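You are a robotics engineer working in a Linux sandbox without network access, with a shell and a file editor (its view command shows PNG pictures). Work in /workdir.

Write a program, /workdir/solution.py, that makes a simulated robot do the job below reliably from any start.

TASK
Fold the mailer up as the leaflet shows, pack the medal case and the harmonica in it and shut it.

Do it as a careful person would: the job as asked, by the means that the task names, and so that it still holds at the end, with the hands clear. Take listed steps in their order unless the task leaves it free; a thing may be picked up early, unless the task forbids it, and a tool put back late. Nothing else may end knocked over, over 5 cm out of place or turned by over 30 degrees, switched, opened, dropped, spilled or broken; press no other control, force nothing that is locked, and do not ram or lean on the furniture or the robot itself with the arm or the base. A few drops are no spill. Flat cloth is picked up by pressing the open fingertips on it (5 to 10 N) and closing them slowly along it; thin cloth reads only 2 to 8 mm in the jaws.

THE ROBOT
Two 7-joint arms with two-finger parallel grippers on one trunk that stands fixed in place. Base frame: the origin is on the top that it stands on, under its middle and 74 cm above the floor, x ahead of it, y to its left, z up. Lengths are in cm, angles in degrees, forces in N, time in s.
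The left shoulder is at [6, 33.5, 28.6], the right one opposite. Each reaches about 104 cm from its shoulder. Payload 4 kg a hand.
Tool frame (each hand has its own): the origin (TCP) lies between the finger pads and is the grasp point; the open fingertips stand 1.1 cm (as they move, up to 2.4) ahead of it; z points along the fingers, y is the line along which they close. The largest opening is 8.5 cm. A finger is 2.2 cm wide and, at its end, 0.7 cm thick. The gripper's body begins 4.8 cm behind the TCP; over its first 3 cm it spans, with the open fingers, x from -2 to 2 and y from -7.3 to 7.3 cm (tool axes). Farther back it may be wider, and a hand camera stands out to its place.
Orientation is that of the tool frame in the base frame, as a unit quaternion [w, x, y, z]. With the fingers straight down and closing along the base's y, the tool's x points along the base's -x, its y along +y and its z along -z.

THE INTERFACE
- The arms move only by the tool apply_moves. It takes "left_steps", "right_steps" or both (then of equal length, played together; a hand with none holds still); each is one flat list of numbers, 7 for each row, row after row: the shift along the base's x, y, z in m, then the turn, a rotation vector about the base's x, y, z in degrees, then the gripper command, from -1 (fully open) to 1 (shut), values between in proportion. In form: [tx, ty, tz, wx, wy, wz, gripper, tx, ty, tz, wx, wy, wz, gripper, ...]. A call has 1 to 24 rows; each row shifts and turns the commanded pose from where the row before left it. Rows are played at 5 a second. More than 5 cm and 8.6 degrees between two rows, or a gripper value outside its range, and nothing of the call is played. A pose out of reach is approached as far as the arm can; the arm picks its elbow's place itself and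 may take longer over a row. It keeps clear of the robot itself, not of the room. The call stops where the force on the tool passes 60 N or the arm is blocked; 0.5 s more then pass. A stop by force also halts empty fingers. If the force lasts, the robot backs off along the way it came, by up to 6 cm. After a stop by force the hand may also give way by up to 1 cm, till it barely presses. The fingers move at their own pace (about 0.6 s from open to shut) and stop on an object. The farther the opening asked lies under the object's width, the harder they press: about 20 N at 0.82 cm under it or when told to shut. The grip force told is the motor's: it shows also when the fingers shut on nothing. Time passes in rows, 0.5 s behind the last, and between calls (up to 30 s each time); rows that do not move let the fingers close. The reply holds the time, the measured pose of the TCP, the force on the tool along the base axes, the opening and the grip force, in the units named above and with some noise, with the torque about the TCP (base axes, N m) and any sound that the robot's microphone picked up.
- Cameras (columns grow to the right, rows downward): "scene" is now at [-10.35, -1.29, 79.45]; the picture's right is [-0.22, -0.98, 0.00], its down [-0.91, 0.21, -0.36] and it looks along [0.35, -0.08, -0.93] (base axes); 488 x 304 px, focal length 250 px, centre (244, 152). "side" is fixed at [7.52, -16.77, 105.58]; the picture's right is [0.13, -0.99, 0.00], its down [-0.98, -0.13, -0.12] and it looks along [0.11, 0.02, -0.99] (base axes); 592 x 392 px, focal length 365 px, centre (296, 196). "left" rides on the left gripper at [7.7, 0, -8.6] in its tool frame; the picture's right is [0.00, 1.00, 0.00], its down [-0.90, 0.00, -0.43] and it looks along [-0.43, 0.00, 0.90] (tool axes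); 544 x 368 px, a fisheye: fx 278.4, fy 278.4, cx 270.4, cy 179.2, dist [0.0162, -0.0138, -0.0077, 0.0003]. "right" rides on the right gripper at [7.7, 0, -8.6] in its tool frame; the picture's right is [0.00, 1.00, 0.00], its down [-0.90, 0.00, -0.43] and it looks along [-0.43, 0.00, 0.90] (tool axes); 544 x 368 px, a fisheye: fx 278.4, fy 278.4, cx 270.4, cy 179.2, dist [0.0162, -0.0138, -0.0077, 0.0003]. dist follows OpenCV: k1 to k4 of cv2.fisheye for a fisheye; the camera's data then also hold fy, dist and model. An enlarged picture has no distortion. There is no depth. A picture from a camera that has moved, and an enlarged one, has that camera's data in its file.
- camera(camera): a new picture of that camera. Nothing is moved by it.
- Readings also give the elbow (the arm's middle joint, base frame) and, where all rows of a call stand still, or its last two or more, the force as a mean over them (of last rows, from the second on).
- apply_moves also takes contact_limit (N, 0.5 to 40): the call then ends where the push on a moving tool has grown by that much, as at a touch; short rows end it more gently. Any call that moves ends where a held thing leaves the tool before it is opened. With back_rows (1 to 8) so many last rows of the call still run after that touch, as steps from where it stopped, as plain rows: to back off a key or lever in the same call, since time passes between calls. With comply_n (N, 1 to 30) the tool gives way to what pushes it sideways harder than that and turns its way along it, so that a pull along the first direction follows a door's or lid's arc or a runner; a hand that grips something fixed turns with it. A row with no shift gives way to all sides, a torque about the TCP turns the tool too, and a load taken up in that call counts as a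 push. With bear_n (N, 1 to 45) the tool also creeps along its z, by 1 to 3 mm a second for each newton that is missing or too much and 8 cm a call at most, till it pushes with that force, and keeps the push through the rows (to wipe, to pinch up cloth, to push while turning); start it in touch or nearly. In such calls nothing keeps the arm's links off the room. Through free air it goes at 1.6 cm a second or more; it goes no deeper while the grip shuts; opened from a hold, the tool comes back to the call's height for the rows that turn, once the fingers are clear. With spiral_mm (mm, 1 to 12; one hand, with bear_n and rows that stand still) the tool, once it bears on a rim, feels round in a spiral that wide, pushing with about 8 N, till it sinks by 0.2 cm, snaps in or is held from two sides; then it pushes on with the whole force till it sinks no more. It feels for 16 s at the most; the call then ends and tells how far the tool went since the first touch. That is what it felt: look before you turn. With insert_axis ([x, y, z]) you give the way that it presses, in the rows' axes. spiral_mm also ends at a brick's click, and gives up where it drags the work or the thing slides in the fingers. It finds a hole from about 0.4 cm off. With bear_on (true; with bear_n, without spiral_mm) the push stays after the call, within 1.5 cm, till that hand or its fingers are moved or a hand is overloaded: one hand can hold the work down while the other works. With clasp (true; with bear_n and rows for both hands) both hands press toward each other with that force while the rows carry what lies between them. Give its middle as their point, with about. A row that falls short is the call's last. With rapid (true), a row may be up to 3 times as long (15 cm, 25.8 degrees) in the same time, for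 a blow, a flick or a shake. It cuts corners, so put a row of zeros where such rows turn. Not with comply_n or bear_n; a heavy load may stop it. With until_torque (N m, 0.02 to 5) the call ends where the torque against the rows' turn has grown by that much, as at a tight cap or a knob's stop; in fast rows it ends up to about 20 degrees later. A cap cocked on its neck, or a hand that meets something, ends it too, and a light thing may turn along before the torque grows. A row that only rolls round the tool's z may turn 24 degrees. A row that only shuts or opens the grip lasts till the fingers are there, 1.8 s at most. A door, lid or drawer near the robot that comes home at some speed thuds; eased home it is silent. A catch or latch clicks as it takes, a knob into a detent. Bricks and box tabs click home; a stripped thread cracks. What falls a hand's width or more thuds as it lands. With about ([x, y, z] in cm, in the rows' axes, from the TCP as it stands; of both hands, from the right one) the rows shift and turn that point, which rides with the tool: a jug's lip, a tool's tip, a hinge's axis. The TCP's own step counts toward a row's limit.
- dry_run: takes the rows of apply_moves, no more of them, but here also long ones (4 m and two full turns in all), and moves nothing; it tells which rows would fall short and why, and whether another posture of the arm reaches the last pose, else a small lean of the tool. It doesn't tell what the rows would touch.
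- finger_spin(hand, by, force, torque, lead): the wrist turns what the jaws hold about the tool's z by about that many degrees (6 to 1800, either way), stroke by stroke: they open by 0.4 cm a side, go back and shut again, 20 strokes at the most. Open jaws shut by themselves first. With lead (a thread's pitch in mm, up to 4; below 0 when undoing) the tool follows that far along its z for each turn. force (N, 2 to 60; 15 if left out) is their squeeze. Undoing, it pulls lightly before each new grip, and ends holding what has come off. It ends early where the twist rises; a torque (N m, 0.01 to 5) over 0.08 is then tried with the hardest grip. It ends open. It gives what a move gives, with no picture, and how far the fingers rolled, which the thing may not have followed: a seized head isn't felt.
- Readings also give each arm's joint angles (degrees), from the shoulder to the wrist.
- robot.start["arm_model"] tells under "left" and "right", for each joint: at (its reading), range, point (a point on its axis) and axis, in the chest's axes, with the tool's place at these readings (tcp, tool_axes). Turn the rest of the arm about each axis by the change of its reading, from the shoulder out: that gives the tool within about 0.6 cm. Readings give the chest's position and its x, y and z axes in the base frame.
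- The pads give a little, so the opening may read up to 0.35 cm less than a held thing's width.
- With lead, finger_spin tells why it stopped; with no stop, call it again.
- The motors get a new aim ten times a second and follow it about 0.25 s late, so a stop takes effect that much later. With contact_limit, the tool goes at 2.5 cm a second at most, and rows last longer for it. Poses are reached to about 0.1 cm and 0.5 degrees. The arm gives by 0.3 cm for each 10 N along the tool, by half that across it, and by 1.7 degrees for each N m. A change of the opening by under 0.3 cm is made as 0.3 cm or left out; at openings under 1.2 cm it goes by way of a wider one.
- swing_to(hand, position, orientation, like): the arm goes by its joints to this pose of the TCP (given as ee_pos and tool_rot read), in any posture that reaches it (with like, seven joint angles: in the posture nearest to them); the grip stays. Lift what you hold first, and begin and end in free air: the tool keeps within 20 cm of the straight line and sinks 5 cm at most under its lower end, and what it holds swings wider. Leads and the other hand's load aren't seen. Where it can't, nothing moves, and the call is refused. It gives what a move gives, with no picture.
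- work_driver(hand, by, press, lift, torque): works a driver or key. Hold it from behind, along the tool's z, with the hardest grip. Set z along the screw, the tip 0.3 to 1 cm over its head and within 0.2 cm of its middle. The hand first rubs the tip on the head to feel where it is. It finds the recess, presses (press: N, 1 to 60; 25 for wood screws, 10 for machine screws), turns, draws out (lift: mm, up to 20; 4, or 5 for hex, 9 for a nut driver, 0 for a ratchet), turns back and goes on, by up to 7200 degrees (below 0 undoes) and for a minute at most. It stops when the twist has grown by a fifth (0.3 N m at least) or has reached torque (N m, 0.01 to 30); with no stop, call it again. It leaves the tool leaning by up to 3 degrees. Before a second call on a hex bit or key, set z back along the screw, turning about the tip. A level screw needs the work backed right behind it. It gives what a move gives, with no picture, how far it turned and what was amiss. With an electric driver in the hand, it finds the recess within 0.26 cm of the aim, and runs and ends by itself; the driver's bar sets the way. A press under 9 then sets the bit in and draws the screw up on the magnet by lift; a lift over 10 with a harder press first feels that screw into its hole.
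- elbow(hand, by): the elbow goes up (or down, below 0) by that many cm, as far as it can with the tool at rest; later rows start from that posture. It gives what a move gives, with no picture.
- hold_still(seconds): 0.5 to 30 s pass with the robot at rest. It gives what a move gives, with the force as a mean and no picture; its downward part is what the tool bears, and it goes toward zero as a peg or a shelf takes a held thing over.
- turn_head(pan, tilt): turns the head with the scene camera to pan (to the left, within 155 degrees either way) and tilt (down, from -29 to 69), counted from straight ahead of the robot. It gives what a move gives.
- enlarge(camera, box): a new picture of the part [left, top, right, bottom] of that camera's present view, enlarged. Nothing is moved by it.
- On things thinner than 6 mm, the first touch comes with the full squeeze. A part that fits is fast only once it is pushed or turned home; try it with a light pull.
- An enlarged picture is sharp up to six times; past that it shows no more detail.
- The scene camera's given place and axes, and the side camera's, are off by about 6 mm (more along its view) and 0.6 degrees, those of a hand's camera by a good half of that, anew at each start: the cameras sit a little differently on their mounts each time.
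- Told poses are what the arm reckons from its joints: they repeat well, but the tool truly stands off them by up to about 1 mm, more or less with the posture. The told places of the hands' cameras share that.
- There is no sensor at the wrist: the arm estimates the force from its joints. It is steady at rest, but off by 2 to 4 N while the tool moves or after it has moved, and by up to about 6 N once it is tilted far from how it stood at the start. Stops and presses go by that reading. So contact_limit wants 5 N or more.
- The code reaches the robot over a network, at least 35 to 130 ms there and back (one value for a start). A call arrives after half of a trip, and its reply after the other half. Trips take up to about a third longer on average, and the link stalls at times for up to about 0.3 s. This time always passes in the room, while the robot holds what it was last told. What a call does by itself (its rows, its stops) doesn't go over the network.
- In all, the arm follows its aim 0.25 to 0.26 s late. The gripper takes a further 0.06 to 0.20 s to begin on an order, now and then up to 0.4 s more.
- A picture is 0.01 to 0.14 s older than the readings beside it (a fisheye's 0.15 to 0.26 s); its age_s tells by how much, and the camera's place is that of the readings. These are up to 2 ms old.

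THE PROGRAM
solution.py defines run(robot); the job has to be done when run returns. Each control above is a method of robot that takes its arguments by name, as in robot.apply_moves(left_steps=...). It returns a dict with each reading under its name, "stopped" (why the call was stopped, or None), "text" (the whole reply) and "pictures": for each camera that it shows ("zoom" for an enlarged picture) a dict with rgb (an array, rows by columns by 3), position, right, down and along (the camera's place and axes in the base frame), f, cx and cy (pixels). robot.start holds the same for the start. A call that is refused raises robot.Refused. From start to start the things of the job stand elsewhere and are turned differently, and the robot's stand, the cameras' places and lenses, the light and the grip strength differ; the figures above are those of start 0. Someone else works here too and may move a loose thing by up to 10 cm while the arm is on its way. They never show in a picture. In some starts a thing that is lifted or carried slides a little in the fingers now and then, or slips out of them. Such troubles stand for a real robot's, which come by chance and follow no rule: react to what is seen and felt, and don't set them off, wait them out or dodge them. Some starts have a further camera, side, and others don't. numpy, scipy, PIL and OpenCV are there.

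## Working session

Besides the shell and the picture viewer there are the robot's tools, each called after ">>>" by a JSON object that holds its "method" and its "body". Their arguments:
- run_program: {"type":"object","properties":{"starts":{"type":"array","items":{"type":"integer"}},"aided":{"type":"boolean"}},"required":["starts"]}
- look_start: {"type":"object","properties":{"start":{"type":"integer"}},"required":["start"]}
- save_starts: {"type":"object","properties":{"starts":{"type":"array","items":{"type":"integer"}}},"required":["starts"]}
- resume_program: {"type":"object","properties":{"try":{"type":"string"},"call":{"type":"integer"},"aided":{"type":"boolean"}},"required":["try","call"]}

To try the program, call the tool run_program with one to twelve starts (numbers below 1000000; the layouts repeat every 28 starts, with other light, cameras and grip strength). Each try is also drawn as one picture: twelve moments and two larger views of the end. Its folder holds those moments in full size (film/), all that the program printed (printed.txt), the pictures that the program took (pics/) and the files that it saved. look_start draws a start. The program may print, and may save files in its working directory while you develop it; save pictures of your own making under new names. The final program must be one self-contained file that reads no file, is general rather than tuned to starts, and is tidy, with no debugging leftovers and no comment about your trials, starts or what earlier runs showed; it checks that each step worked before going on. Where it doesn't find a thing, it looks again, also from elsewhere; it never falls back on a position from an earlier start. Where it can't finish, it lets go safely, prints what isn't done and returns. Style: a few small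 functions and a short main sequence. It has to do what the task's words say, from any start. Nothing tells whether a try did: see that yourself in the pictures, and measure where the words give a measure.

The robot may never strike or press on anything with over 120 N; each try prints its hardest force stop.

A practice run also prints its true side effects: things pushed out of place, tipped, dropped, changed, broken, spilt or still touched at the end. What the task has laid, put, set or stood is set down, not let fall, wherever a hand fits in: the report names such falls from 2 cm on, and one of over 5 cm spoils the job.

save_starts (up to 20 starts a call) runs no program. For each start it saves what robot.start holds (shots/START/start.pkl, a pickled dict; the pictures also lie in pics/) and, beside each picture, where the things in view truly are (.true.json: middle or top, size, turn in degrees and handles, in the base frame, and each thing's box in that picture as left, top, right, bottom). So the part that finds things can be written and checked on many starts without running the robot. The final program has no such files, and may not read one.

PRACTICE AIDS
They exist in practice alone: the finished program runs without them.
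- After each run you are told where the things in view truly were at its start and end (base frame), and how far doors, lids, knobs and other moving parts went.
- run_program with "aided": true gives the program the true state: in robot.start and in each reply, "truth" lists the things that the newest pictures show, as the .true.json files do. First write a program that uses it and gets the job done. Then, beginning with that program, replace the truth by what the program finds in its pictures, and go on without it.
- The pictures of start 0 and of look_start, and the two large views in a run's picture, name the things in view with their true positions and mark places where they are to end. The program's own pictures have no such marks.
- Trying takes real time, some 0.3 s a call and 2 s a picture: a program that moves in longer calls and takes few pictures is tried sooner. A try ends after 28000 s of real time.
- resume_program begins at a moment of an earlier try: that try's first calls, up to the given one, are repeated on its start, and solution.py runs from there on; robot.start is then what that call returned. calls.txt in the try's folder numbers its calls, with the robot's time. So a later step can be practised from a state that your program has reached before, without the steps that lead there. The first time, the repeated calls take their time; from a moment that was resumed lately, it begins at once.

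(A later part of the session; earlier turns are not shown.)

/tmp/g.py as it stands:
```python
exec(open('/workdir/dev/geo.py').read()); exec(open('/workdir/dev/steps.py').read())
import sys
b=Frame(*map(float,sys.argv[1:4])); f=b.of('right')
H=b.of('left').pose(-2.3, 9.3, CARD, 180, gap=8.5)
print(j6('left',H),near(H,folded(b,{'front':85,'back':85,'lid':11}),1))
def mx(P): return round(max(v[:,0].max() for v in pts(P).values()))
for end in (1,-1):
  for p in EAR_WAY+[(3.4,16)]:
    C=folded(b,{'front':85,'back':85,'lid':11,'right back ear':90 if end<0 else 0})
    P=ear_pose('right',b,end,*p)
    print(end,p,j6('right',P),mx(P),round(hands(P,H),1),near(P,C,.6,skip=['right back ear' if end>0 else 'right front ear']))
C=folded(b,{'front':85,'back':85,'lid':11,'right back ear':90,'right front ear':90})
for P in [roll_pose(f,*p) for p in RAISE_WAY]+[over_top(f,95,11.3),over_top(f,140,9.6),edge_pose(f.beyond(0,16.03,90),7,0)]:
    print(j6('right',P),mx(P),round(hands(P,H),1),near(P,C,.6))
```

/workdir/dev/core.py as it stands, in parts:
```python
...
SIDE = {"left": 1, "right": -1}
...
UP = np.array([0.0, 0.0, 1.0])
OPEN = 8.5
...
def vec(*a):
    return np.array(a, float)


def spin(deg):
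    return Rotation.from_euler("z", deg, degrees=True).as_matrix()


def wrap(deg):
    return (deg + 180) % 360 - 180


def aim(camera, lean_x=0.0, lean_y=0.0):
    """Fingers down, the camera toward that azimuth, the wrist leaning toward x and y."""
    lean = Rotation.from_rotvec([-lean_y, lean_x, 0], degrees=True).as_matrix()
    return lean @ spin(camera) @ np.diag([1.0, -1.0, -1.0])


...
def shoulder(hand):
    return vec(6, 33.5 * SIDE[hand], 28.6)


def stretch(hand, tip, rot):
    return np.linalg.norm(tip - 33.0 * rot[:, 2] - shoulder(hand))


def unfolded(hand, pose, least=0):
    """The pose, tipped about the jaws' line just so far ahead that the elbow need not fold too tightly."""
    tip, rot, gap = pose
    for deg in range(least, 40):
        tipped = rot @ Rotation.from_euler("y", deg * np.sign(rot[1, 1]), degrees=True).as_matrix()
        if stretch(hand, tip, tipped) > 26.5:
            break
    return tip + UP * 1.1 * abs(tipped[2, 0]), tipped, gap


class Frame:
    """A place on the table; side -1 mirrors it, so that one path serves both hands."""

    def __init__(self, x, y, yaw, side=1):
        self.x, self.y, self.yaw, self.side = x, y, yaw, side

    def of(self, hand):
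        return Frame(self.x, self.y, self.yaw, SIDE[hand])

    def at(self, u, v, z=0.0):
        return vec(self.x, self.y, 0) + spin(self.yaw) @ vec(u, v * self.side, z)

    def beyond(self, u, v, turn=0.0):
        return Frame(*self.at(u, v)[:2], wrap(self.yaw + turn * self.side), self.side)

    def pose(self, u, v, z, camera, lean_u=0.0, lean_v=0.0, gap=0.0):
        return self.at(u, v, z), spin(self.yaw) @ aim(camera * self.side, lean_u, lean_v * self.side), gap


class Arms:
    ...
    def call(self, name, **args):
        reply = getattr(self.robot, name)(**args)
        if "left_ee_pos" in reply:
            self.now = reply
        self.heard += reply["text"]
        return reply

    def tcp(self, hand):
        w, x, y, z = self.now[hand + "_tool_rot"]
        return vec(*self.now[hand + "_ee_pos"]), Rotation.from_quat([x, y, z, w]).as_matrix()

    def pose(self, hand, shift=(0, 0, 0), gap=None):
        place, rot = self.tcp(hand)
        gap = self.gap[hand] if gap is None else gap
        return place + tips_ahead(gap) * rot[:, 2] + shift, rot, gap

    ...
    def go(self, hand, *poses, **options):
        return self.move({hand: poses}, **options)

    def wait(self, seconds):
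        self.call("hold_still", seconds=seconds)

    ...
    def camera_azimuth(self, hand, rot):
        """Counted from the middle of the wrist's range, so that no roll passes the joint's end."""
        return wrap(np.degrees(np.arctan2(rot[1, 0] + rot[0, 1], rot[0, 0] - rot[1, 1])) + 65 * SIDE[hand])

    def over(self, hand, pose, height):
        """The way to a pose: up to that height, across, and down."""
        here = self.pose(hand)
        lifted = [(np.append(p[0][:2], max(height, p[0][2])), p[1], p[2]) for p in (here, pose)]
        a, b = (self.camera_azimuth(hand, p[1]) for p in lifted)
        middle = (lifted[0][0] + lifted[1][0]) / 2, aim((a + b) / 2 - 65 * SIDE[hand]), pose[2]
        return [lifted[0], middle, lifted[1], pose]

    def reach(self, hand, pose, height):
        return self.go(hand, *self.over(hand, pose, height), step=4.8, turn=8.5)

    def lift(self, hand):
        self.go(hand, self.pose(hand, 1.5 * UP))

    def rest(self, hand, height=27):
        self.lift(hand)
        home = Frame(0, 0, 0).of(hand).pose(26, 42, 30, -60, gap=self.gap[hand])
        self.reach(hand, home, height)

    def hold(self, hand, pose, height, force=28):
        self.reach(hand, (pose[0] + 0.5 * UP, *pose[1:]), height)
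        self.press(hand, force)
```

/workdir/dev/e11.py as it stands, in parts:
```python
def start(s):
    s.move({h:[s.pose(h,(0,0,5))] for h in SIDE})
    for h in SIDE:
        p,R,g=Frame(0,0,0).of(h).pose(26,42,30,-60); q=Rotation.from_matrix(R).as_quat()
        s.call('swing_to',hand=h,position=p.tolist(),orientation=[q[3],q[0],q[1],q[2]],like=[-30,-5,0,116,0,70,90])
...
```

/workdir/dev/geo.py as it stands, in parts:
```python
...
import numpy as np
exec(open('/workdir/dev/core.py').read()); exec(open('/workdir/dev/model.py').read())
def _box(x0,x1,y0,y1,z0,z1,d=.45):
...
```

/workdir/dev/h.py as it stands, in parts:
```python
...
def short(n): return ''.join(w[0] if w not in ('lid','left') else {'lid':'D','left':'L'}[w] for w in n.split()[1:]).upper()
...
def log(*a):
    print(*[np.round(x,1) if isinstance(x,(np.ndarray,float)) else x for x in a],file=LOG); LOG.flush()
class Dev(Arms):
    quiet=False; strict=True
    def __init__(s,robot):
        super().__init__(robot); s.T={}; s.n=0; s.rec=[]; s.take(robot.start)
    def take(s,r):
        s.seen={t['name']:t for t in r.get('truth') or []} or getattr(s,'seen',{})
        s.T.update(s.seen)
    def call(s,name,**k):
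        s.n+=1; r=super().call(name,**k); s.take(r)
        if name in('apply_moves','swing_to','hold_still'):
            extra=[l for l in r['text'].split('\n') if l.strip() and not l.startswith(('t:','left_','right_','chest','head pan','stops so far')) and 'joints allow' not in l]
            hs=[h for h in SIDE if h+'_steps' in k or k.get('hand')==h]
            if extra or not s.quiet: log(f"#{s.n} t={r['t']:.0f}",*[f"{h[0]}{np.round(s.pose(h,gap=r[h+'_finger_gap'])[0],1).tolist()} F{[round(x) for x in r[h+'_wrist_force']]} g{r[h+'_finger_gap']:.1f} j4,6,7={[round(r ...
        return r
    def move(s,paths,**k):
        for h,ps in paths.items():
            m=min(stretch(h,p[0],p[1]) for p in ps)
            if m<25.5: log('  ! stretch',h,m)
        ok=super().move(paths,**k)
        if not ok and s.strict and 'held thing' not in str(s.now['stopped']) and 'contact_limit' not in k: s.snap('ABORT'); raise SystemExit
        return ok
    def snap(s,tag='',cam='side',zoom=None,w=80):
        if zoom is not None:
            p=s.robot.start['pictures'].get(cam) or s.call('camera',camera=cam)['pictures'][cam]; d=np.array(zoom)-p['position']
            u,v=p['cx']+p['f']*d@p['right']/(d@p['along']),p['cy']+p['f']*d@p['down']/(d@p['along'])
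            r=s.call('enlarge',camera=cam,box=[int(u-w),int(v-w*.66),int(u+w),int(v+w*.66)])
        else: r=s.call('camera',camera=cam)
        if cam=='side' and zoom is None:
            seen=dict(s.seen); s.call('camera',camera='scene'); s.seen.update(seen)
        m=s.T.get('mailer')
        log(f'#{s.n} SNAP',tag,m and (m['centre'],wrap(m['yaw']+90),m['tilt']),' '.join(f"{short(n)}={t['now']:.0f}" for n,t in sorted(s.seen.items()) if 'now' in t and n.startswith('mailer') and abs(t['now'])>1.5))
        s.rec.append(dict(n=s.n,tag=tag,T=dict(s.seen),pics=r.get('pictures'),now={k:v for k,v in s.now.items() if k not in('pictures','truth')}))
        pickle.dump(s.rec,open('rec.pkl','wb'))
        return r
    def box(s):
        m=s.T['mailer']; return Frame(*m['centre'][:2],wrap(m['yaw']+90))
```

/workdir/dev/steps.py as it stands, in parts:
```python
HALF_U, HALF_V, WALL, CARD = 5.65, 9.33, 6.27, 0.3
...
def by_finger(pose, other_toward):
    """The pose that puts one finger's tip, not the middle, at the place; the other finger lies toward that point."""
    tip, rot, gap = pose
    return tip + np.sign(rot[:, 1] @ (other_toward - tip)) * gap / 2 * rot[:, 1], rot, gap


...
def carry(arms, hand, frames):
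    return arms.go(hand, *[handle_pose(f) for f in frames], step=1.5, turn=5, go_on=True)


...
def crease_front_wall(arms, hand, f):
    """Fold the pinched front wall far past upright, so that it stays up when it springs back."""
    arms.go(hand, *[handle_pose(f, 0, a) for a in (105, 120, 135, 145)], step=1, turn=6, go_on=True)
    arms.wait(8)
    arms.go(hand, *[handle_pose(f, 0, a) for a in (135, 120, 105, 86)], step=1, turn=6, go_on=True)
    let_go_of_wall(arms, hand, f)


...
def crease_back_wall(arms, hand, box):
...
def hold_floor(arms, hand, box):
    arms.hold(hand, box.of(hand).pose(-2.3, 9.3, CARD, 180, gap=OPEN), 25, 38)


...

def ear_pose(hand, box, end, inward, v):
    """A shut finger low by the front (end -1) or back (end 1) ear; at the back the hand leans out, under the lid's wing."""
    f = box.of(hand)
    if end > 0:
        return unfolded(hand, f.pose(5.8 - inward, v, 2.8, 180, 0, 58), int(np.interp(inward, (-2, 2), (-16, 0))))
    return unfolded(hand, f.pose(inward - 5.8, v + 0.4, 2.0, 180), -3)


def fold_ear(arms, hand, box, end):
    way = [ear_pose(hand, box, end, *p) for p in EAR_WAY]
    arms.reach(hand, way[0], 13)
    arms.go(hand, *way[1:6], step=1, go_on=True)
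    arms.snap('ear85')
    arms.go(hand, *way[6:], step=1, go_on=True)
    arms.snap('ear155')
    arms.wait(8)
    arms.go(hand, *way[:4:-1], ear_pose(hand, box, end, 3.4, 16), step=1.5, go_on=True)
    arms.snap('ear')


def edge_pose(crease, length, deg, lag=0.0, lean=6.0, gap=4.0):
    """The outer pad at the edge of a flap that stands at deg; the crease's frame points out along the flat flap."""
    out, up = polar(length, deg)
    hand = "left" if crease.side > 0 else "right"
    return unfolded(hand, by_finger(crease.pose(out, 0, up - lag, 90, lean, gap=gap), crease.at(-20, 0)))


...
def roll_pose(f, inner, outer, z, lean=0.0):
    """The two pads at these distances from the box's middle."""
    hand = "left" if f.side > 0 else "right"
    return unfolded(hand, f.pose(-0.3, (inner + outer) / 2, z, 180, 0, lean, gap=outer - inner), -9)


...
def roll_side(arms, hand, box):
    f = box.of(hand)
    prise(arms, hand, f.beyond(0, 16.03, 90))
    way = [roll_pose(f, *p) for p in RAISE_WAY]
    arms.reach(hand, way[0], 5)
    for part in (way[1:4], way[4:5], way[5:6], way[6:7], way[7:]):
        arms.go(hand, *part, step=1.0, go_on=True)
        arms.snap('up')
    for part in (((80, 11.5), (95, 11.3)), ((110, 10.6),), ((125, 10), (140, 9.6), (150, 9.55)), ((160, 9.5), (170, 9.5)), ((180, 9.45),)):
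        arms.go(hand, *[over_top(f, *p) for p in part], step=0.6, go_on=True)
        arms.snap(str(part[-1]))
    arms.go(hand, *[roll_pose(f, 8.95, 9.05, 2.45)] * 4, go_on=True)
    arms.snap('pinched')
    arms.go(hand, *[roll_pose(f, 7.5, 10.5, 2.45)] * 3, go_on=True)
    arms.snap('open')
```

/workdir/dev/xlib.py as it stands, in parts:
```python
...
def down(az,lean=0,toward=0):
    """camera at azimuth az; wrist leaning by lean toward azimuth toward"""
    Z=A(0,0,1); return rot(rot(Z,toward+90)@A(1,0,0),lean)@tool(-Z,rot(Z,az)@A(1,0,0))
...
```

```bash
cd /workdir && python3 - <<'E'
s=open('dev/core.py').read()
a=s.index('def unfolded');b=s.index('class Frame')
s=s[:a]+'''def unfolded(hand, pose, yaw=0.0, least=0):
    """The pose, tipped toward that azimuth just so far that the elbow need not fold too tightly."""
    tip, rot, gap = pose
    axis = np.cross(spin(yaw)[:, 0], rot[:, 2])
    for deg in range(least, 40):
        tipped = Rotation.from_rotvec(deg * axis / np.linalg.norm(axis), degrees=True).as_matrix() @ rot
        if stretch(hand, tip, tipped) > 26.5:
            break
    return tip + UP * 1.1 * abs(tipped[2, 0]), tipped, gap


def between(a, b, share):
    turn = Rotation.from_matrix(b[1] @ a[1].T).as_rotvec()
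    return a[0] + share * (b[0] - a[0]), Rotation.from_rotvec(share * turn).as_matrix() @ a[1], a[2] + share * (b[2] - a[2])


'''+s[b:]
a=s.index('    def over(');b=s.index('    def reach')
s=s[:a]+'''    def over(self, hand, pose, height):
        """The way to a pose: up to that height, across, and down."""
        here = self.pose(hand)
        first, last = ((np.append(p[0][:2], max(height, p[0][2])), p[1], p[2]) for p in (here, pose))
        a, b = (self.camera_azimuth(hand, p[1]) for p in (first, last))
        middle = (first[0] + last[0]) / 2, aim((a + b) / 2 - 65 * SIDE[hand]), pose[2]
        corners, way = (here, first, middle, last, pose), []
        for p, q in zip(corners, corners[1:]):
            count = int(max(np.linalg.norm(q[0] - p[0]) / 4, np.degrees(Rotation.from_matrix(q[1] @ p[1].T).magnitude()) / 7.5) + 0.95)
            way += [between(p, q, (i + 1) / count) for i in range(count)]
        return [p if stretch(hand, *p[:2]) > 26.5 else unfolded(hand, p) for p in way[:-1]] + [pose]

'''+s[b:]
s=s.replace("pose(26, 42, 30, -60, gap=self.gap[hand])","pose(29, 44, 16, -60, gap=self.gap[hand])").replace("def rest(self, hand, height=27)","def rest(self, hand, height=16)")
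open('dev/core.py','w').write(s)
s=open('dev/steps.py').read()
s=s.replace("180, 0, 58), int(","180, 0, 58), box.yaw, int(").replace("2.0, 180), -3)","2.0, 180), box.yaw, -3)").replace("gap=outer - inner), -9)","gap=outer - inner), f.yaw, -9)").replace("crease.at(-20, 0)))","crease.at(-20, 0)), crease.yaw - 90 * crease.side)")
open('dev/steps.py','w').write(s)
s=open('dev/h.py').read()
s=s.replace("j4,6,7={[round(r[h+'_joint angles'][i]) for i in (3,5,6)]}\"","j{[round(r[h+'_joint angles'][i]) for i in (3,5,6)]} sw{s.swivel(h):.0f}\"".replace("j{","j{"))
s=s.replace("    def box(s):","""    def swivel(s,h):
        p,R=s.tcp(h); e=p-30.95*R[:,2]-shoulder(h); e/=np.linalg.norm(e); up=UP-e*e[2]; up/=np.linalg.norm(up); d=vec(*s.now[h+'_elbow'])-shoulder(h)
        return SIDE[h]*np.degrees(np.arctan2(d@np.cross(up,e),d@up))
    def box(s):""")
open('dev/h.py','w').write(s)
E
python3 /tmp/g.py 21.3 2.3 12 | head -4; dev/mk steps t
```

```text
(26, 7) ['finger/floor -0.0', 'finger/left outer -0.0']
1 (-2.8, 16) (27, 58) 38 19.2 []
1 (-2.8, 13.1) (26, 59) 38 16.6 []
1 (-1.25, 13.1) (27, 58) 37 16.0 []
```

>>> {"method": "resume_program", "body": {"try": "038_start19", "call": 39, "aided": true}}

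```text
start 19: the program ran to its end; ended at 145 s after 24 calls; force stops 0; side effects: kb box is still touched; kb box left side is still touched; picture: runs/040_start19/film.png
truly, at the start (base frame, cm): mailer middle [20.2, -0.4, 0.2], turned 63.0 degrees; medal case middle [16.4, -39.7, 1.0], turned -122.0 degrees; mailer inside top [19.9, -0.2, 0.3], turned 63.0 degrees; harmonica middle [28.0, 41.8, 1.0], turned 156.0 degrees; mailer right front ear middle [33.2, 5.8, 0.2], turned to -0.0 degrees (shut 90.0, open 0.0); mailer right inner wall middle [29.1, 16.8, 0.2], turned to 0.0 degrees (shut 90.0, open 0.0); mailer right wall top middle [27.5, 13.8, 0.2], turned to 0.0 degrees (shut 90.0, open 0.0); mailer right outer wall middle [25.9, 10.7, 0.2], turned to -0.0 degrees (shut 90.0, open 0.0); mailer front wall middle [28.0, -4.4, 0.2], turned to 0.0 degrees (shut 90.0, open 0.0); mailer right back ear middle [17.8, 13.8, 0.2], turned to 0.0 degrees (shut 90.0, open 0.0); fan vane middle [-1.5, -78.7, 3.0], turned -90.0 degrees; fan vane middle [-1.5, -66.3, 3.0], turned 90.0 degrees; mailer back wall middle [12.4, 3.6, 0.2], turned to -0.0 degrees (shut 90.0, open 0.0); mailer right lid wing middle [9.5, 16.9, 0.2], turned to 0.0 degrees (shut 90.0, open 0.0)
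truly, at the end (base frame, cm): mailer middle [21.2, 2.4, 0.2], turned -79.0 degrees; medal case middle [16.4, -39.7, 1.0], turned -122.0 degrees; mailer inside top [21.6, 2.4, 0.3], turned -79.0 degrees; harmonica middle [28.0, 41.8, 1.0], turned 156.0 degrees; mailer left outer wall middle [18.7, 14.6, 0.1], turned to -0.1 degrees (shut 90.0, open 0.0); mailer left front ear middle [12.9, 12.4, 3.1], turned to -4.6 degrees (shut 90.0, open 0.0); mailer right front ear middle [17.4, -10.1, 3.1], turned to -4.6 degrees (shut 90.0, open 0.0); mailer left wall top middle [18.0, 18.0, 0.1], turned to 0.7 degrees (shut 90.0, open 0.0); mailer right wall top middle [24.3, -13.3, 0.2], turned to 1.1 degrees (shut 90.0, open 0.0); mailer left back ear middle [25.5, 14.9, 3.0], turned to -3.4 degrees (shut 90.0, open 0.0); mailer right inner wall middle [25.0, -16.7, 0.3], turned to 0.5 degrees (shut 90.0, open 0.0); mailer right outer wall middle [23.6, -9.9, 0.2], turned to -0.0 degrees (shut 90.0, open 0.0); mailer front wall middle [15.3, 1.2, 3.3], turned to 84.7 degrees (shut 90.0, open 0.0); mailer left inner wall middle [17.3, 21.4, 0.2], turned to 0.0 degrees (shut 90.0, open 0.0); mailer back wall middle [27.6, 3.7, 3.2], turned to 72.5 degrees (shut 90.0, open 0.0); mailer right back ear middle [27.0, -5.5, 3.8], turned to 93.0 degrees (shut 90.0, open 0.0)
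truly, parts that move: mailer right front ear turns from 90 (shut) to 0 (open) degrees: -0 at the start, -4.6 to -0 on the way, -4.6 at the end; mailer right inner wall turns from 90 (shut) to 0 (open) degrees: 0 at the start, 0 to 0.7 on the way, 0.5 at the end; mailer right wall top turns from 90 (shut) to 0 (open) degrees: 0 at the start, -0.5 to 1.2 on the way, 1.1 at the end; mailer right outer wall turns from 90 (shut) to 0 (open) degrees: -0 at the start, -0.2 to 0.4 on the way, -0 at the end; mailer front wall turns from 90 (shut) to 0 (open) degrees: 0 at the start, 0 to 84.8 on the way, 84.7 at the end; mailer right back ear turns from 90 (shut) to 0 (open) degrees: 0 at the start, -3.4 to 157.1 on the way, 93 at the end; mailer back wall turns from 90 (shut) to 0 (open) degrees: -0 at the start, -0 to 92.2 on the way, 72.5 at the end; mailer right lid wing turns from 90 (shut) to 0 (open) degrees: 0 at the start, 0 to 0.2 on the way, 0.2 at the end
```

```bash
cd /workdir && dev/lg
```

```text
#2 SNAP 0 ([21.3, 2.4, 0.2], 12.0, 0) BW=84 FW=85 LBE=-3 D=9 RBE=-3 RFE=-5
#3 t=102 r[25.5, -16.7, 1.1] F[-2, 0, 0] g6.9 j[143, 9, -77] sw-5 stopped in row 1 (right hand): the held thing left the tool; the commanded pose is now the measured one
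#4 t=107 r[29.0, -43.9, 16.0] F[0, 2, 2] g6.0 j[132, 51, 54] sw25
#5 t=112 l[17.1, 11.0, 25.0] F[3, 1, 0] g8.5 j[119, 66, 116] sw-10
#6 t=114 l[17.0, 11.0, 0.8] F[1, -1, 2] g8.5 j[143, 9, 47] sw9
#7 t=116 l[17.1, 11.0, 0.2] F[2, 1, 37] g8.6 j[144, 4, 44] sw4
#9 SNAP held ([21.3, 2.3, 0.2], 12.0, 0) BW=84 FW=85 LBE=-3 LFE=-5 D=9 RBE=-3 RFE=-5
#10 t=122 r[33.0, -11.5, 3.0] F[1, -1, 2] g0.0 j[142, 28, 114] sw87
#11 t=125 r[25.5, -6.6, 2.9] F[0, -1, 2] g0.0 j[142, 27, 112] sw84
#13 SNAP ear85 ([21.1, 2.4, 0.2], 11.0, 0) BW=92 FW=85 LBE=-3 RBE=86 RFE=-5
#14 t=127 r[25.7, -2.2, 2.9] F[-2, -1, 1] g0.0 j[142, 31, 95] sw89
#16 SNAP ear155 ([21.1, 2.4, 0.2], 11.0, 0) BW=73 FW=85 LBE=-3 D=9 RBE=157 RFE=-5
#17 t=136
#18 t=138 r[26.9, -12.8, 2.9] F[0, 1, 1] g0.0 j[138, 38, 140] sw87
#20 SNAP ear ([21.2, 2.4, 0.2], 11.0, 0) BW=72 FW=85 LBE=-3 RBE=93 RFE=-5
#21 t=144 r[16.0, -15.5, 2.3] F[1, 2, 1] g0.0 j[143, 62, 61] sw70
#22 t=144 r[16.0, -15.5, 2.3] F[0, 2, 1] g0.0 j[143, 62, 61] sw70 right hand OOR: row 1 (row 1: joint 1, 4 at its end (1 is at the shoulder); short by 1.1 cm and 2.0 degrees)
#24 SNAP ABORT ([21.2, 2.4, 0.2], 11.0, 0) BW=72 FW=85 LBE=-3 RBE=93 RFE=-5
```

```bash
cd /workdir && python3 - <<'E'
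import pickle,numpy as np
for i in (19,2):
  s=pickle.load(open(f'shots/{i}/start.pkl','rb'))
  m=s['arm_model']
  for h in m:
    print(h,{k:v for k,v in m[h].items() if k!='joints'} if i==19 else '')
    for j in m[h]['joints']: print('  ',j if i==19 else j['range'],end='' if i==2 else '\n')
print([k for k in s])
E
```

```text
left {'at': [-0.87, 19.59, -36.75, 89.25, 11.99, 75.07, 142.72], 'range': [[-175.0, 175.0], [-126.0, 126.0], [-175.0, 175.0], [2.0, 145.0], [-175.0, 175.0], [-117.0, 117.0], [-175.0, 175.0]], 'point': [[6.0, 33.0, -12.83], [5.99, 33.54, 0.0], [13.03, 34.28, 19.82], [19.73, 33.87, 39.77], [35.4, 21.13, 34.56], [43.52, 14.9, 31.85], [43.54, 14.88, 15.1]], 'axis': [[0.0, 0.0, -1.0], [-0.0153, 0.9999, 0.0], [0.3352, 0.0051, 0.9421], [0.5514, 0.8098, -0.2006], [0.7683, -0.5866, -0.2562], [0.6069, 0.7948, 0.0003], [0.0014, -0.0007, -1.0]], 'slides': [False, False, False, False, False, False, False], 'tcp': [43.56, 14.87, 0.9], 'tool_axes': [[-1.0, 0.0015, -0.0014], [0.0015, 1.0, -0.0007], [0.0014, -0.0007, -1.0]]}Traceback (most recent call last):
  File "<stdin>", line 7, in <module>
KeyError: 'joints'
```

```bash
cd /workdir && python3 - <<'E'
import pickle,glob,numpy as np
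for run in ('040','038','037','034'):
  for r in pickle.load(open(glob.glob(f'runs/{run}*/rec.pkl')[0],'rb'))[:6]:
    print(run,r['n'],r['tag'],np.round(r['now']['left_joint angles']).astype(int),np.round(r['now']['right_joint angles']).astype(int))
s=pickle.load(open(f'shots/19/start.pkl','rb'));print(s['arm_model']['right'], s['chest position'])
for i in range(0,28,3):
  s=pickle.load(open(f'shots/{i}/start.pkl','rb'));print(i,s['left_joint angles'],s['right_joint angles'])
E
```

```text
040 2 0 [ 16  26 -26  83   3  80 -53] [ 46  32   8 143 -40   7 -76]
040 9 held [ 59  34  -6 144  61   4  44] [ 79 -21  90 132  27  51  54]
040 13 ear85 [ 59  34  -6 144  61   4  44] [127 -98 111 142  94  27 112]
040 16 ear155 [ 59  34  -6 144  61   4  44] [ 136 -102  107  142  106   31   95]
040 20 ear [ 59  34  -6 144  61   4  44] [114 -99 108 138  68  38 140]
040 24 ABORT [ 59  34  -6 144  61   4  44] [175 -67  95 143  67  62  61]
038 2 0 [-30 -11  -4 116  -1  76  86] [  97   35   25  117  -27   33 -129]
038 9 FW [-30 -11  -4 116  -1  76  86] [ 105   30   34  114  -19   41 -138]
038 16 over [ 50  30 -13 123  13  29 -85] [ 46  32   8 143 -40   7 -76]
038 20 BW [ 16  26 -26  82   4  80 -53] [ 46  32   8 143 -40   7 -76]
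038 27 ABORT [ 25  34 -51 140  59  30  42] [ 96 -56  42 116  35 108   3]
037 8 ear85 [-33  14 -72 145  16  36 -62] [-32  77 -50 137  52  -8 146]
037 11 ear155 [-33  14 -72 145  16  36 -62] [-22  75 -48 135  48 -14 144]
037 15 ear [-33  14 -72 145  16  36 -62] [-50  85 -60 135  54  14 150]
037 19 ear85 [-33  14 -72 145  16  36 -62] [ 47  37 -36 128  50  31  50]
037 22 ear155 [-33  14 -72 145  16  36 -62] [ 50  40 -37 120  48  36  51]
037 26 ear [-33  14 -72 145  16  36 -62] [ 48  32 -31 140  58  22  42]
034 6 p1 [  8  38 -13 141  -2  21 -27] [ 11  32 -41 130  39  27 111]
034 9 p2 [  8  38 -13 141  -3  21 -27] [ 13  36 -29 135  50  15 108]
034 12 p3 [  8  38 -13 141  -3  21 -28] [ 14  33 -39 130  39  25 110]
034 15 p4 [  8  38 -13 141  -3  21 -27] [ 11  35 -33 135  46  17 110]
034 18 switched [  8  38 -13 141  -3  21 -28] [ -3  36 -24 145  41  -6 136]
034 21 up 42 [  8  38 -13 141  -3  21 -28] [ -8  28 -46 140  33  10 128]
{'at': [-48.16, 23.1, 18.83, 79.2, -7.42, 78.86, -112.97], 'range': [[-175.0, 175.0], [-126.0, 126.0], [-175.0, 175.0], [2.0, 145.0], [-175.0, 175.0], [-117.0, 117.0], [-175.0, 175.0]], 'point': [[6.0, -33.0, -12.83], [5.6, -33.36, 0.0], [10.63, -39.93, 19.35], [16.71, -45.82, 38.62], [25.28, -64.39, 34.53], [29.36, -73.95, 32.49], [29.38, -73.95, 15.75]], 'axis': [[0.0, 0.0, 1.0], [0.745, 0.6671, 0.0], [-0.2618, 0.2923, -0.9198], [0.9031, 0.4103, -0.1266], [-0.3834, 0.9033, 0.1924], [0.9205, 0.3906, 0.0002], [-0.0005, 0.0006, 1.0]], 'slides': [False, False, False, False, False, False, False], 'tcp': [29.39, -73.96, 1.54], 'tool_axes': [[-1.0, -0.0004, -0.0005], [-0.0004, 1.0, -0.0006], [0.0005, -0.0006, -1.0]]} [-0.01, 0.0, 28.57]
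0 [3.9, 20.5, -31.8, 90.5, 11.2, 72.2, 142.6] [-47.5, 35.3, -87.5, 89.4, 35.2, 89.0, 139.9]
3 [41.2, 48.0, 4.0, 36.7, -3.0, 95.4, 141.2] [-29.2, 22.2, 15.0, 80.4, -5.7, 78.2, -135.6]
6 [-9.7, 29.0, 29.7, 84.7, -14.8, 70.2, -138.6] [54.2, 27.4, 3.1, 64.1, -1.4, 88.5, 128.7]
9 [-2.8, 21.3, -38.2, 95.5, 14.0, 68.0, 141.3] [-27.5, 31.5, -67.4, 80.8, 29.0, 86.5, 141.5]
12 [11.5, 24.0, -30.1, 81.3, 12.0, 77.9, 138.0] [-43.0, 38.0, -85.4, 91.4, 38.0, 85.9, 135.6]
15 [38.3, 12.9, -1.8, 86.7, 0.3, 80.5, 139.7] [28.3, 21.5, 60.5, 96.0, -19.7, 73.9, -143.8]
18 [-81.2, 23.2, 12.8, 80.7, -5.2, 76.7, -85.8] [48.4, 21.4, 2.0, 76.6, -0.7, 82.0, 133.7]
21 [-81.2, 23.2, 12.8, 80.6, -5.2, 76.9, -85.8] [48.0, 22.7, -0.3, 74.6, 0.1, 82.6, 131.7]
24 [-73.5, 23.4, 24.8, 78.3, -9.7, 80.4, -81.8] [47.7, 39.4, 1.6, 63.4, -1.1, 77.2, 133.8]
27 [-20.5, 23.0, 27.6, 79.3, -10.5, 80.2, -131.9] [48.2, 26.8, -1.9, 83.0, 0.9, 70.3, 129.8]
```

```bash
cd /workdir && python3 - <<'E'
s=open('dev/core.py').read()
a=s.index('def unfolded');b=s.index('def between')
s=s[:a]+'''def easy(hand, tip, rot):
    """Whether the elbow need neither fold too tightly nor pass over the shoulder."""
    return stretch(hand, tip, rot) > 26.5 and stretch(hand, tip - 42 * UP, rot) > 37


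def unfolded(hand, pose, yaw=0.0, least=0):
    """The pose, tipped toward that azimuth just so far that the arm takes it easily."""
    tip, rot, gap = pose
    axis = np.cross(spin(yaw)[:, 0], rot[:, 2])
    for deg in range(least, 40):
        tipped = Rotation.from_rotvec(deg * axis / np.linalg.norm(axis), degrees=True).as_matrix() @ rot
        if easy(hand, tip, tipped):
            break
    return tip + UP * 1.1 * abs(tipped[2, 0]), tipped, gap


'''+s[b:]
a=s.index('    def over(');b=s.index('    def lift')
s=s[:a]+'''    def glide(self, hand, *corners):
        """Through free air, in short legs, each tipped away from the shoulder where it must be."""
        way = []
        for p, q in zip((self.pose(hand), *corners), corners):
            count = int(max(np.linalg.norm(q[0] - p[0]) / 4, np.degrees(Rotation.from_matrix(q[1] @ p[1].T).magnitude()) / 7.5)) + 1
            way += [between(p, q, (i + 1) / count) for i in range(count)]
        away = [azimuth(p[0] - shoulder(hand)) for p in way]
        done = self.go(hand, *[p if easy(hand, *p[:2]) else unfolded(hand, p, a) for p, a in zip(way, away)], step=4.8, turn=8.5)
        self.call("elbow", hand=hand, by=40)
        return done

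    def reach(self, hand, pose, height):
        """Up to that height, across, and down to the pose."""
        first, last = ((np.append(p[0][:2], max(height, p[0][2])), p[1], p[2]) for p in (self.pose(hand), pose))
        a, b = (self.camera_azimuth(hand, p[1]) for p in (first, last))
        middle = (first[0] + last[0]) / 2, aim((a + b) / 2 - 65 * SIDE[hand]), pose[2]
        self.glide(hand, first, middle)
        self.glide(hand, last, pose)
        return self.go(hand, pose)

'''+s[b:]
s=s.replace('''def aim(''','''def azimuth(way):
    return np.degrees(np.arctan2(way[1], way[0]))


def aim(''')
s=s.replace("pose(29, 44, 16, -60, gap=self.gap[hand])","pose(31, 38, 8, -90, gap=self.gap[hand])").replace("def rest(self, hand, height=16)","def rest(self, hand, height=9)")
open('dev/core.py','w').write(s)
s=open('dev/h.py').read()
s=s.replace("'hold_still'):","'hold_still','elbow'):").replace("j{[round(r[h+'_joint angles'][i]) for i in (3,5,6)]}","j{','.join(str(round(x)) for x in r[h+'_joint angles'])}")
open('dev/h.py','w').write(s)
E
dev/mk steps t
```

```text
(no output)
```

>>> {"method": "resume_program", "body": {"try": "038_start19", "call": 39, "aided": true}}

```text
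start 19: the program ran to its end; ended at 220 s after 105 calls; force stops 0; side effects: kb box is still touched; kb box right inner is still touched; kb box left side is still touched; picture: runs/041_start19/film.png
truly, at the start (base frame, cm): mailer middle [20.2, -0.4, 0.2], turned 63.0 degrees; medal case middle [16.4, -39.7, 1.0], turned -122.0 degrees; mailer inside top [19.9, -0.2, 0.3], turned 63.0 degrees; harmonica middle [28.0, 41.8, 1.0], turned 156.0 degrees; mailer right front ear middle [33.2, 5.8, 0.2], turned to -0.0 degrees (shut 90.0, open 0.0); mailer right inner wall middle [29.1, 16.8, 0.2], turned to 0.0 degrees (shut 90.0, open 0.0); mailer right wall top middle [27.5, 13.8, 0.2], turned to 0.0 degrees (shut 90.0, open 0.0); mailer right outer wall middle [25.9, 10.7, 0.2], turned to -0.0 degrees (shut 90.0, open 0.0); mailer front wall middle [28.0, -4.4, 0.2], turned to 0.0 degrees (shut 90.0, open 0.0); mailer right back ear middle [17.8, 13.8, 0.2], turned to 0.0 degrees (shut 90.0, open 0.0); fan vane middle [-1.5, -78.7, 3.0], turned -90.0 degrees; fan vane middle [-1.5, -66.3, 3.0], turned 90.0 degrees; mailer back wall middle [12.4, 3.6, 0.2], turned to -0.0 degrees (shut 90.0, open 0.0); mailer right lid wing middle [9.5, 16.9, 0.2], turned to 0.0 degrees (shut 90.0, open 0.0)
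truly, at the end (base frame, cm): mailer middle [21.3, 2.8, 0.2], turned -78.0 degrees; medal case middle [16.4, -39.7, 1.0], turned -122.0 degrees; mailer inside top [21.7, 2.9, 0.3], turned -78.0 degrees; harmonica middle [28.0, 41.8, 1.0], turned 156.0 degrees; mailer right wall top middle [23.3, -6.1, 6.7], turned to 39.6 degrees (shut 90.0, open 0.0); mailer right inner wall middle [22.9, -4.5, 4.2], turned to 113.4 degrees (shut 90.0, open 0.0); mailer right outer wall middle [23.3, -6.3, 3.3], turned to 89.4 degrees (shut 90.0, open 0.0); mailer right front ear middle [19.5, -6.8, 3.6], turned to 89.3 degrees (shut 90.0, open 0.0); mailer left outer wall middle [18.6, 15.0, 0.1], turned to -0.1 degrees (shut 90.0, open 0.0); mailer right back ear middle [27.1, -5.1, 3.7], turned to 89.3 degrees (shut 90.0, open 0.0); mailer left front ear middle [12.5, 12.6, 3.1], turned to -4.5 degrees (shut 90.0, open 0.0); mailer left wall top middle [17.9, 18.4, 0.1], turned to 0.9 degrees (shut 90.0, open 0.0); mailer left back ear middle [25.2, 15.4, 3.0], turned to -3.4 degrees (shut 90.0, open 0.0); mailer front wall middle [15.2, 1.5, 3.2], turned to 78.1 degrees (shut 90.0, open 0.0); mailer right lid wing middle [31.0, -5.8, 11.8], turned to 0.2 degrees (shut 90.0, open 0.0); mailer left inner wall middle [17.1, 21.8, 0.2], turned to 0.0 degrees (shut 90.0, open 0.0)
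truly, parts that move: mailer right front ear turns from 90 (shut) to 0 (open) degrees: -0 at the start, -4.6 to 159.4 on the way, 89.3 at the end; mailer right inner wall turns from 90 (shut) to 0 (open) degrees: 0 at the start, 0 to 122.4 on the way, 113.4 at the end; mailer right wall top turns from 90 (shut) to 0 (open) degrees: 0 at the start, -0.5 to 39.8 on the way, 39.6 at the end; mailer right outer wall turns from 90 (shut) to 0 (open) degrees: -0 at the start, -0.2 to 91.3 on the way, 89.4 at the end; mailer front wall turns from 90 (shut) to 0 (open) degrees: 0 at the start, 0 to 92.4 on the way, 78.1 at the end; mailer right back ear turns from 90 (shut) to 0 (open) degrees: 0 at the start, -3.4 to 157.7 on the way, 89.3 at the end; mailer back wall turns from 90 (shut) to 0 (open) degrees: -0 at the start, -0 to 91.9 on the way, 76.2 at the end; mailer right lid wing turns from 90 (shut) to 0 (open) degrees: 0 at the start, 0 to 0.2 on the way, 0.2 at the end
```

```bash
cd /workdir && dev/lg
```

```text
#2 SNAP 0 ([21.3, 2.4, 0.2], 12.0, 0) BW=84 FW=85 LBE=-3 D=9 RBE=-3 RFE=-5
#3 t=102 r[25.5, -16.7, 1.1] F[-2, 0, 0] g6.9 j48,31,11,143,-40,9,-77 sw-5 stopped in row 1 (right hand): the held thing left the tool; the commanded pose is now the measured one
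#4 t=105 r[28.3, -27.4, 9.0] F[0, 2, 1] g6.0 j30,12,18,141,-8,29,2 sw-4
#5 t=106 r[28.3, -27.4, 9.0] F[0, 2, 1] g6.0 j30,12,19,141,-8,29,1 sw-4 right hand OOR: row 1
#6 t=109 r[31.0, -38.0, 8.0] F[0, 0, 2] g6.0 j-11,16,0,138,0,26,102 sw0
#7 t=110 r[31.1, -38.0, 8.0] F[0, 0, 2] g6.0 j-11,16,0,138,0,26,102 sw1 right hand OOR: row 1
#8 t=111 r[31.1, -37.9, 8.0] F[1, 0, 1] g6.0 j-11,16,0,137,0,27,101 sw0
#9 t=114 l[28.3, 8.6, 25.2] F[1, 1, 1] g8.5 j8,13,-47,105,10,69,19 sw12
#10 t=116 l[28.3, 8.6, 25.2] F[2, 3, 2] g8.5 j27,10,-23,105,4,69,26 sw6 left hand OOR: row 1
#11 t=120 l[17.0, 10.9, 0.9] F[2, 0, 1] g8.5 j50,34,-17,141,46,13,58 sw11
#12 t=121 l[17.1, 10.9, 0.9] F[2, 1, 1] g8.5 j51,34,-16,141,46,12,58 sw10 left hand OOR: row 1
#13 t=122 l[17.2, 11.0, 0.8] F[1, 0, 1] g8.5 j56,33,-9,144,50,6,55 sw6
#14 t=124 l[17.2, 10.9, 0.2] F[1, 2, 37] g8.6 j59,34,-5,144,51,3,53 sw4
#16 SNAP held ([21.3, 2.4, 0.2], 12.0, 0) BW=84 FW=85 LBE=-3 LFE=-5 D=9 RFE=-5
#17 t=126 r[32.0, -24.7, 13.0] F[1, 1, 1] g0.0 j3,11,-16,129,4,42,115 sw4
#18 t=127 r[32.0, -24.8, 13.1] F[1, 1, 1] g0.0 j3,11,-16,129,4,42,115 sw4 right hand OOR: row 1
#19 t=131 r[33.0, -11.3, 3.0] F[2, -1, 3] g0.0 j-54,80,-51,140,46,-5,166 sw56
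#20 t=134 r[33.1, -11.4, 2.9] F[1, -1, 1] g0.0 j-20,61,-5,140,87,-53,124 sw6 right hand OOR: row 1
#21 t=135 r[33.1, -11.5, 2.9] F[2, 0, 0] g0.0 j-20,61,-5,141,87,-53,124 sw6
#22 t=138 r[25.6, -6.6, 2.8] F[2, -1, 1] g0.0 j-10,60,-9,140,92,-47,113 sw10
#24 SNAP ear85 ([21.3, 2.3, 0.2], 12.0, 0) BW=92 FW=85 LBE=-3 LFE=-5 RBE=87 RFE=-5
#25 t=140 r[25.8, -2.1, 2.8] F[-1, -1, 1] g0.0 j-3,60,-13,139,82,-46,114 sw14
#27 SNAP ear155 ([21.3, 2.3, 0.2], 12.0, 0) BW=74 FW=85 LBE=-3 D=9 RBE=158 RFE=-5
#28 t=148
#29 t=151 r[27.0, -12.8, 2.8] F[1, 0, 1] g0.0 j-18,58,-3,137,109,-50,105 sw4
#31 SNAP ear ([21.3, 2.3, 0.2], 12.0, 0) BW=74 FW=85 LBE=-3 RBE=93 RFE=-5
#32 t=155 r[21.7, -14.1, 13.2] F[1, 1, 0] g0.0 j76,10,30,130,174,-46,-30 sw-5
#33 t=156 r[21.6, -14.1, 13.1] F[1, 1, 0] g0.0 j76,10,30,130,173,-46,-30 sw-5 right hand OOR: row 1
#34 t=157 r[16.2, -15.6, 2.2] F[0, 2, 2] g0.0 j61,29,18,141,144,-27,1 sw-8
#35 t=158 r[16.3, -15.5, 2.2] F[0, 2, 2] g0.0 j61,29,18,141,144,-27,2 sw-8 right hand OOR: row 1
#36 t=159 r[16.3, -15.5, 2.2] F[0, 1, 2] g0.0 j61,29,18,141,144,-27,2 sw-8
#37 t=162 r[21.0, -8.3, 2.2] F[0, -6, 8] g0.0 j80,29,25,138,144,-17,-11 sw-11
#39 SNAP ear85 ([21.3, 2.4, 0.2], 12.0, 0) BW=74 FW=92 LBE=-3 RBE=93 RFE=93
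#40 t=164 r[19.1, -4.2, 2.1] F[2, 2, 1] g0.0 j89,32,28,133,144,-21,-19 sw-14
#42 SNAP ear155 ([21.3, 2.4, 0.2], 12.0, 0) BW=74 FW=78 LBE=-3 RBE=93 RFE=159
#43 t=173
#44 t=175 r[22.4, -14.3, 2.1] F[0, 1, 2] g0.0 j62,27,20,142,143,-16,4 sw-8
#46 SNAP ear ([21.3, 2.4, 0.2], 12.0, 0) BW=74 FW=77 LBE=-3 RBE=93 RFE=95
#47 t=177 r[24.0, -16.2, 9.9] F[0, 4, 0] g4.0 j78,13,42,138,165,-33,-12 sw-10
#48 t=178 r[24.0, -16.2, 9.9] F[0, 4, 0] g4.0 j78,13,42,138,165,-33,-12 sw-10 right hand OOR: row 1
#49 t=180 r[25.8, -18.3, 0.4] F[0, 4, 5] g4.0 j35,32,11,141,131,-17,34 sw-5
#50 t=180 r[25.8, -18.3, 0.4] F[1, 3, 5] g4.0 j35,32,11,141,131,-17,34 sw-5 right hand OOR: row 1
#51 t=181 r[25.8, -18.3, 0.4] F[2, 2, 6] g4.0 j35,32,10,141,131,-16,34 sw-5
#52 t=187 r[25.0, -14.9, 3.9] F[1, 0, 0] g4.0 j50,24,18,142,136,-19,22 sw-7
#53 t=188 r[24.9, -14.5, 4.2] F[1, 0, 1] g4.0 j52,23,19,141,137,-20,20 sw-7
#55 SNAP p1 ([21.3, 2.4, 0.2], 12.0, 0) BW=74 FW=77 LBE=-3 RBE=93 RFE=95
#56 t=190 r[25.6, -18.2, 0.5] F[1, 0, 3] g4.0 j36,32,11,141,130,-17,36 sw-5
#58 SNAP p2 ([21.3, 2.4, 0.2], 12.0, 0) BW=74 FW=77 LBE=-3 RBE=93 RFE=95
#59 t=194 r[25.0, -14.7, 4.4] F[8, -28, 26] g4.5 j60,24,26,141,140,-21,12 sw-10
#61 SNAP p3 ([21.1, 3.2, 0.2], 12.0, 0) BW=74 FW=77 LBE=-3 RBE=93 RFE=95 RIW=44
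#62 t=197 r[25.5, -17.5, 1.6] F[0, 1, 2] g4.0 j40,29,15,142,131,-19,34 sw-6
#64 SNAP p4 ([21.1, 3.2, 0.2], 12.0, 0) BW=74 FW=77 LBE=-3 RBE=93 RFE=95 RIW=21
#65 t=198 r[25.7, -19.1, 5.1] F[0, 2, 0] g0.0 j61,22,33,142,150,-23,10 sw-12
#66 t=199 r[25.7, -19.1, 5.0] F[0, 1, 1] g0.0 j46,20,13,141,168,-20,-10 sw-4 right hand OOR: row 1
#67 t=201 r[25.9, -20.7, 0.8] F[0, 2, 1] g0.0 j12,32,-6,141,151,-16,24 sw4
#68 t=202 r[25.9, -20.7, 0.8] F[0, 2, 1] g0.0 j12,32,-6,141,151,-16,24 sw4 right hand OOR: row 1
#69 t=202 r[25.9, -20.7, 0.8] F[0, 1, 1] g0.0 j12,32,-6,141,151,-16,24 sw4
#70 t=204 r[25.3, -17.5, 3.3] F[1, -1, 1] g0.0 j3,30,-14,140,146,-20,30 sw8
#72 SNAP up ([21.1, 3.2, 0.2], 12.0, 0) BW=74 FW=77 LBE=-3 RBE=93 RFE=95 RIW=36 ROW=4 RWT=7
#73 t=206 r[24.7, -14.9, 5.7] F[1, -1, 1] g0.0 j23,21,-6,140,150,-21,12 sw3
#75 SNAP up ([21.1, 3.2, 0.2], 12.0, 0) BW=74 FW=77 LBE=-3 RBE=93 RFE=95 RIW=50 ROW=14 RWT=13
#76 t=208 r[24.0, -11.6, 8.1] F[-1, -2, 0] g0.6 j81,15,29,141,175,-19,-37 sw-7
#78 SNAP up ([21.1, 3.2, 0.2], 12.0, 0) BW=74 FW=77 LBE=-3 RBE=93 RFE=95 RIW=64 ROW=33 RWT=13
#79 t=209 r[23.4, -9.1, 8.9] F[1, -1, 2] g2.6 j90,16,35,137,172,-24,-38 sw-10
#81 SNAP up ([21.1, 3.2, 0.2], 12.0, 0) BW=74 FW=77 LBE=-3 RBE=93 RFE=95 RIW=69 ROW=54 RWT=12
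#82 t=210 r[23.0, -6.9, 8.5] F[3, 0, 3] g4.2 j95,20,38,134,166,-24,-35 sw-13
#84 SNAP up ([21.1, 3.2, 0.2], 12.0, 0) BW=74 FW=77 LBE=-3 RBE=93 RFE=95 RIW=74 ROW=74 RWT=12
#85 t=212 r[22.7, -5.7, 6.9] F[0, 2, 5] g6.3 j95,24,38,134,157,-22,-27 sw-15
#87 SNAP (95, 11.3) ([21.1, 3.2, 0.2], 12.0, 0) BW=74 FW=77 LBE=-3 RBE=93 RFE=95 RIW=87 ROW=90 RWT=11
#88 t=213 r[22.7, -5.2, 5.8] F[1, 0, 4] g5.6 j93,26,35,134,155,-20,-25 sw-15
#90 SNAP (110, 10.6) ([21.1, 3.2, 0.2], 12.0, 0) BW=74 FW=77 LBE=-3 RBE=94 RFE=95 RIW=102 ROW=91 RWT=11
#91 t=215 r[22.7, -4.9, 4.1] F[-3, 7, 16] g3.1 j88,28,30,135,151,-16,-22 sw-13
#93 SNAP (150, 9.55) ([21.2, 3.2, 0.2], 12.0, 0) BW=74 FW=77 LBE=-3 RBE=90 RFE=90 RIW=122 ROW=90 RWT=20
#94 t=216 r[22.7, -5.0, 3.7] F[-8, 16, 24] g2.6 j86,27,27,136,150,-13,-21 sw-12
#96 SNAP (170, 9.5) ([21.2, 3.1, 0.2], 12.0, 0) BW=75 FW=77 LBE=-3 RBE=89 RFE=90 RIW=119 ROW=90 RWT=31
#97 t=217 r[22.8, -5.2, 3.6] F[-6, 17, 21] g2.5 j85,28,27,136,150,-13,-20 sw-12
#99 SNAP (180, 9.45) ([21.3, 2.9, 0.2], 12.0, 0) BW=75 FW=78 LBE=-3 RBE=89 RFE=90 RIW=118 ROW=90 RWT=35
#100 t=218 r[22.9, -5.4, 3.5] F[-4, 16, 18] g2.3 j86,28,27,136,150,-13,-21 sw-12
#102 SNAP pinched ([21.3, 2.8, 0.2], 12.0, 0) BW=76 FW=78 LBE=-3 RBE=89 RFE=90 RIW=116 ROW=90 RWT=40
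#103 t=220 r[23.0, -5.5, 3.3] F[-2, 12, 13] g3.2 j84,28,26,137,149,-12,-19 sw-11
#105 SNAP open ([21.3, 2.8, 0.2], 12.0, 0) BW=76 FW=78 LBE=-3 RBE=89 RFE=89 RIW=113 ROW=90 RWT=40
```

```bash
cd /workdir && python3 - <<'E'
s=open('dev/core.py').read()
s=s.replace('''        done = self.go(hand, *[p if easy(hand, *p[:2]) else unfolded(hand, p, a) for p, a in zip(way, away)], step=4.8, turn=8.5)
        self.call("elbow", hand=hand, by=40)
        return done
''','''        way = [p if easy(hand, *p[:2]) else unfolded(hand, p, a) for p, a in zip(way, away)]
        return self.go(hand, *way[:-1], corners[-1] if exact else way[-1], step=4.8, turn=8.5)
''').replace("def glide(self, hand, *corners):","def glide(self, hand, *corners, exact=True):")
s=s.replace('''        self.glide(hand, first, middle)
        self.glide(hand, last, pose)
        return self.go(hand, pose)
''','''        self.glide(hand, first, middle, exact=False)
        self.call("elbow", hand=hand, by=40)
        return self.glide(hand, last, pose)
''')
open('dev/core.py','w').write(s)
s=open('dev/h.py').read()
s=s.replace("'hold_still','elbow'):","'hold_still'):").replace("if m<25.5:","if m<25:")
s=s.replace("""        m=s.T.get('mailer')
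        log(f'#{s.n} SNAP',tag,m and (m['centre'],wrap(m['yaw']+90),m['tilt']),' '.join(f"{short(n)}={t['now']:.0f}" for n,t in sorted(s.seen.items()) if 'now' in t and n.startswith('mailer') and abs(t['now'])>1.5))""",
"""        m=s.T.get('mailer'); st={short(n):round(t['now']) for n,t in sorted(s.T.items()) if 'now' in t and n.startswith('mailer')}
        st['box']=m and (*m['centre'],wrap(m['yaw']+90),m['tilt']); old=getattr(s,'st',{}); s.st=st
        log(f'#{s.n} SNAP',tag,' '.join(f'{k}={v}' for k,v in st.items() if old.get(k,0)!=v),*[f"{h[0]}F{[round(x) for x in s.now[h+'_wrist_force']]} g{s.now[h+'_finger_gap']:.1f}" for h in s.last if s.quiet])""")
s=s.replace("            if extra or not s.quiet:","            s.last=hs or s.last\n            if extra or not s.quiet:").replace("strict=True\n","strict=True; last=[]\n")
open('dev/h.py','w').write(s)
s=open('dev/steps.py').read()
s=s.replace("arms.hold(hand, box.of(hand).pose(-2.3, 9.3, CARD, 180, gap=OPEN), 25, 38)","arms.hold(hand, box.of(hand).pose(-2.3, 9.3, CARD, 180, 5, gap=OPEN), 25, 38)")
s=s.replace("def ear_pose(hand, box, end, inward, v):","def ear_pose(hand, box, end, inward, v, z=2.4):").replace("v, 2.8, 180, 0, 58)","v, z + 0.4, 180, 0, 58)").replace("v + 0.4, 2.0, 180)","v + 0.4, z - 0.4, 180)")
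s=s.replace('''    arms.go(hand, *way[:4:-1], ear_pose(hand, box, end, 3.4, 16), step=1.5, go_on=True)
    arms.snap('ear')
''','''    arms.go(hand, *way[:4:-1], ear_pose(hand, box, end, 3.4, 12), step=1.5, go_on=True)
    arms.snap('ear')
    above, onto = (ear_pose(hand, box, end, 3.6, 8.3, z) for z in (8, 5.9))
    arms.go(hand, ear_pose(hand, box, end, 3.6, 12, 8), above, above, onto, onto, step=1, go_on=True)
    arms.snap('pressed')
    arms.go(hand, above, ear_pose(hand, box, end, 3.6, 16, 8), go_on=True)
    arms.snap('off')
''')
s=s.replace('''    hand = "left" if crease.side > 0 else "right"
    return unfolded(hand, by_finger(crease.pose(out, 0, up - lag, 90, lean, gap=gap), crease.at(-20, 0)), crease.yaw - 90 * crease.side)''','''    return by_finger(crease.pose(out, 0, up - lag, 90, lean, gap=gap), crease.at(-20, 0))''')
s=s.replace("f.beyond(0, 16.03, 90)","f.beyond(0.6, 16.03, 90)")
open('dev/steps.py','w').write(s)
E
cat > dev/t.py <<'E'
def run(robot):
    s=Dev(robot); s.gap.update(left=8.5,right=0); s.quiet=True
    b=Frame(21.5,3,15); f=b.of('left')
    carry(s,'right',[f]); crease_front_wall(s,'right',f); s.snap('FW')
    crease_back_wall(s,'left',s.box()); s.snap('BW'); s.rest('right')
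    hold_floor(s,'left',s.box()); s.snap('held')
    fold_ear(s,'right',s.box(),1); fold_ear(s,'right',s.box(),-1); s.quiet=False; s.wait(0.5); s.quiet=True
    roll_side(s,'right',s.box())
E
dev/mk steps t
```

```text
(no output)
```

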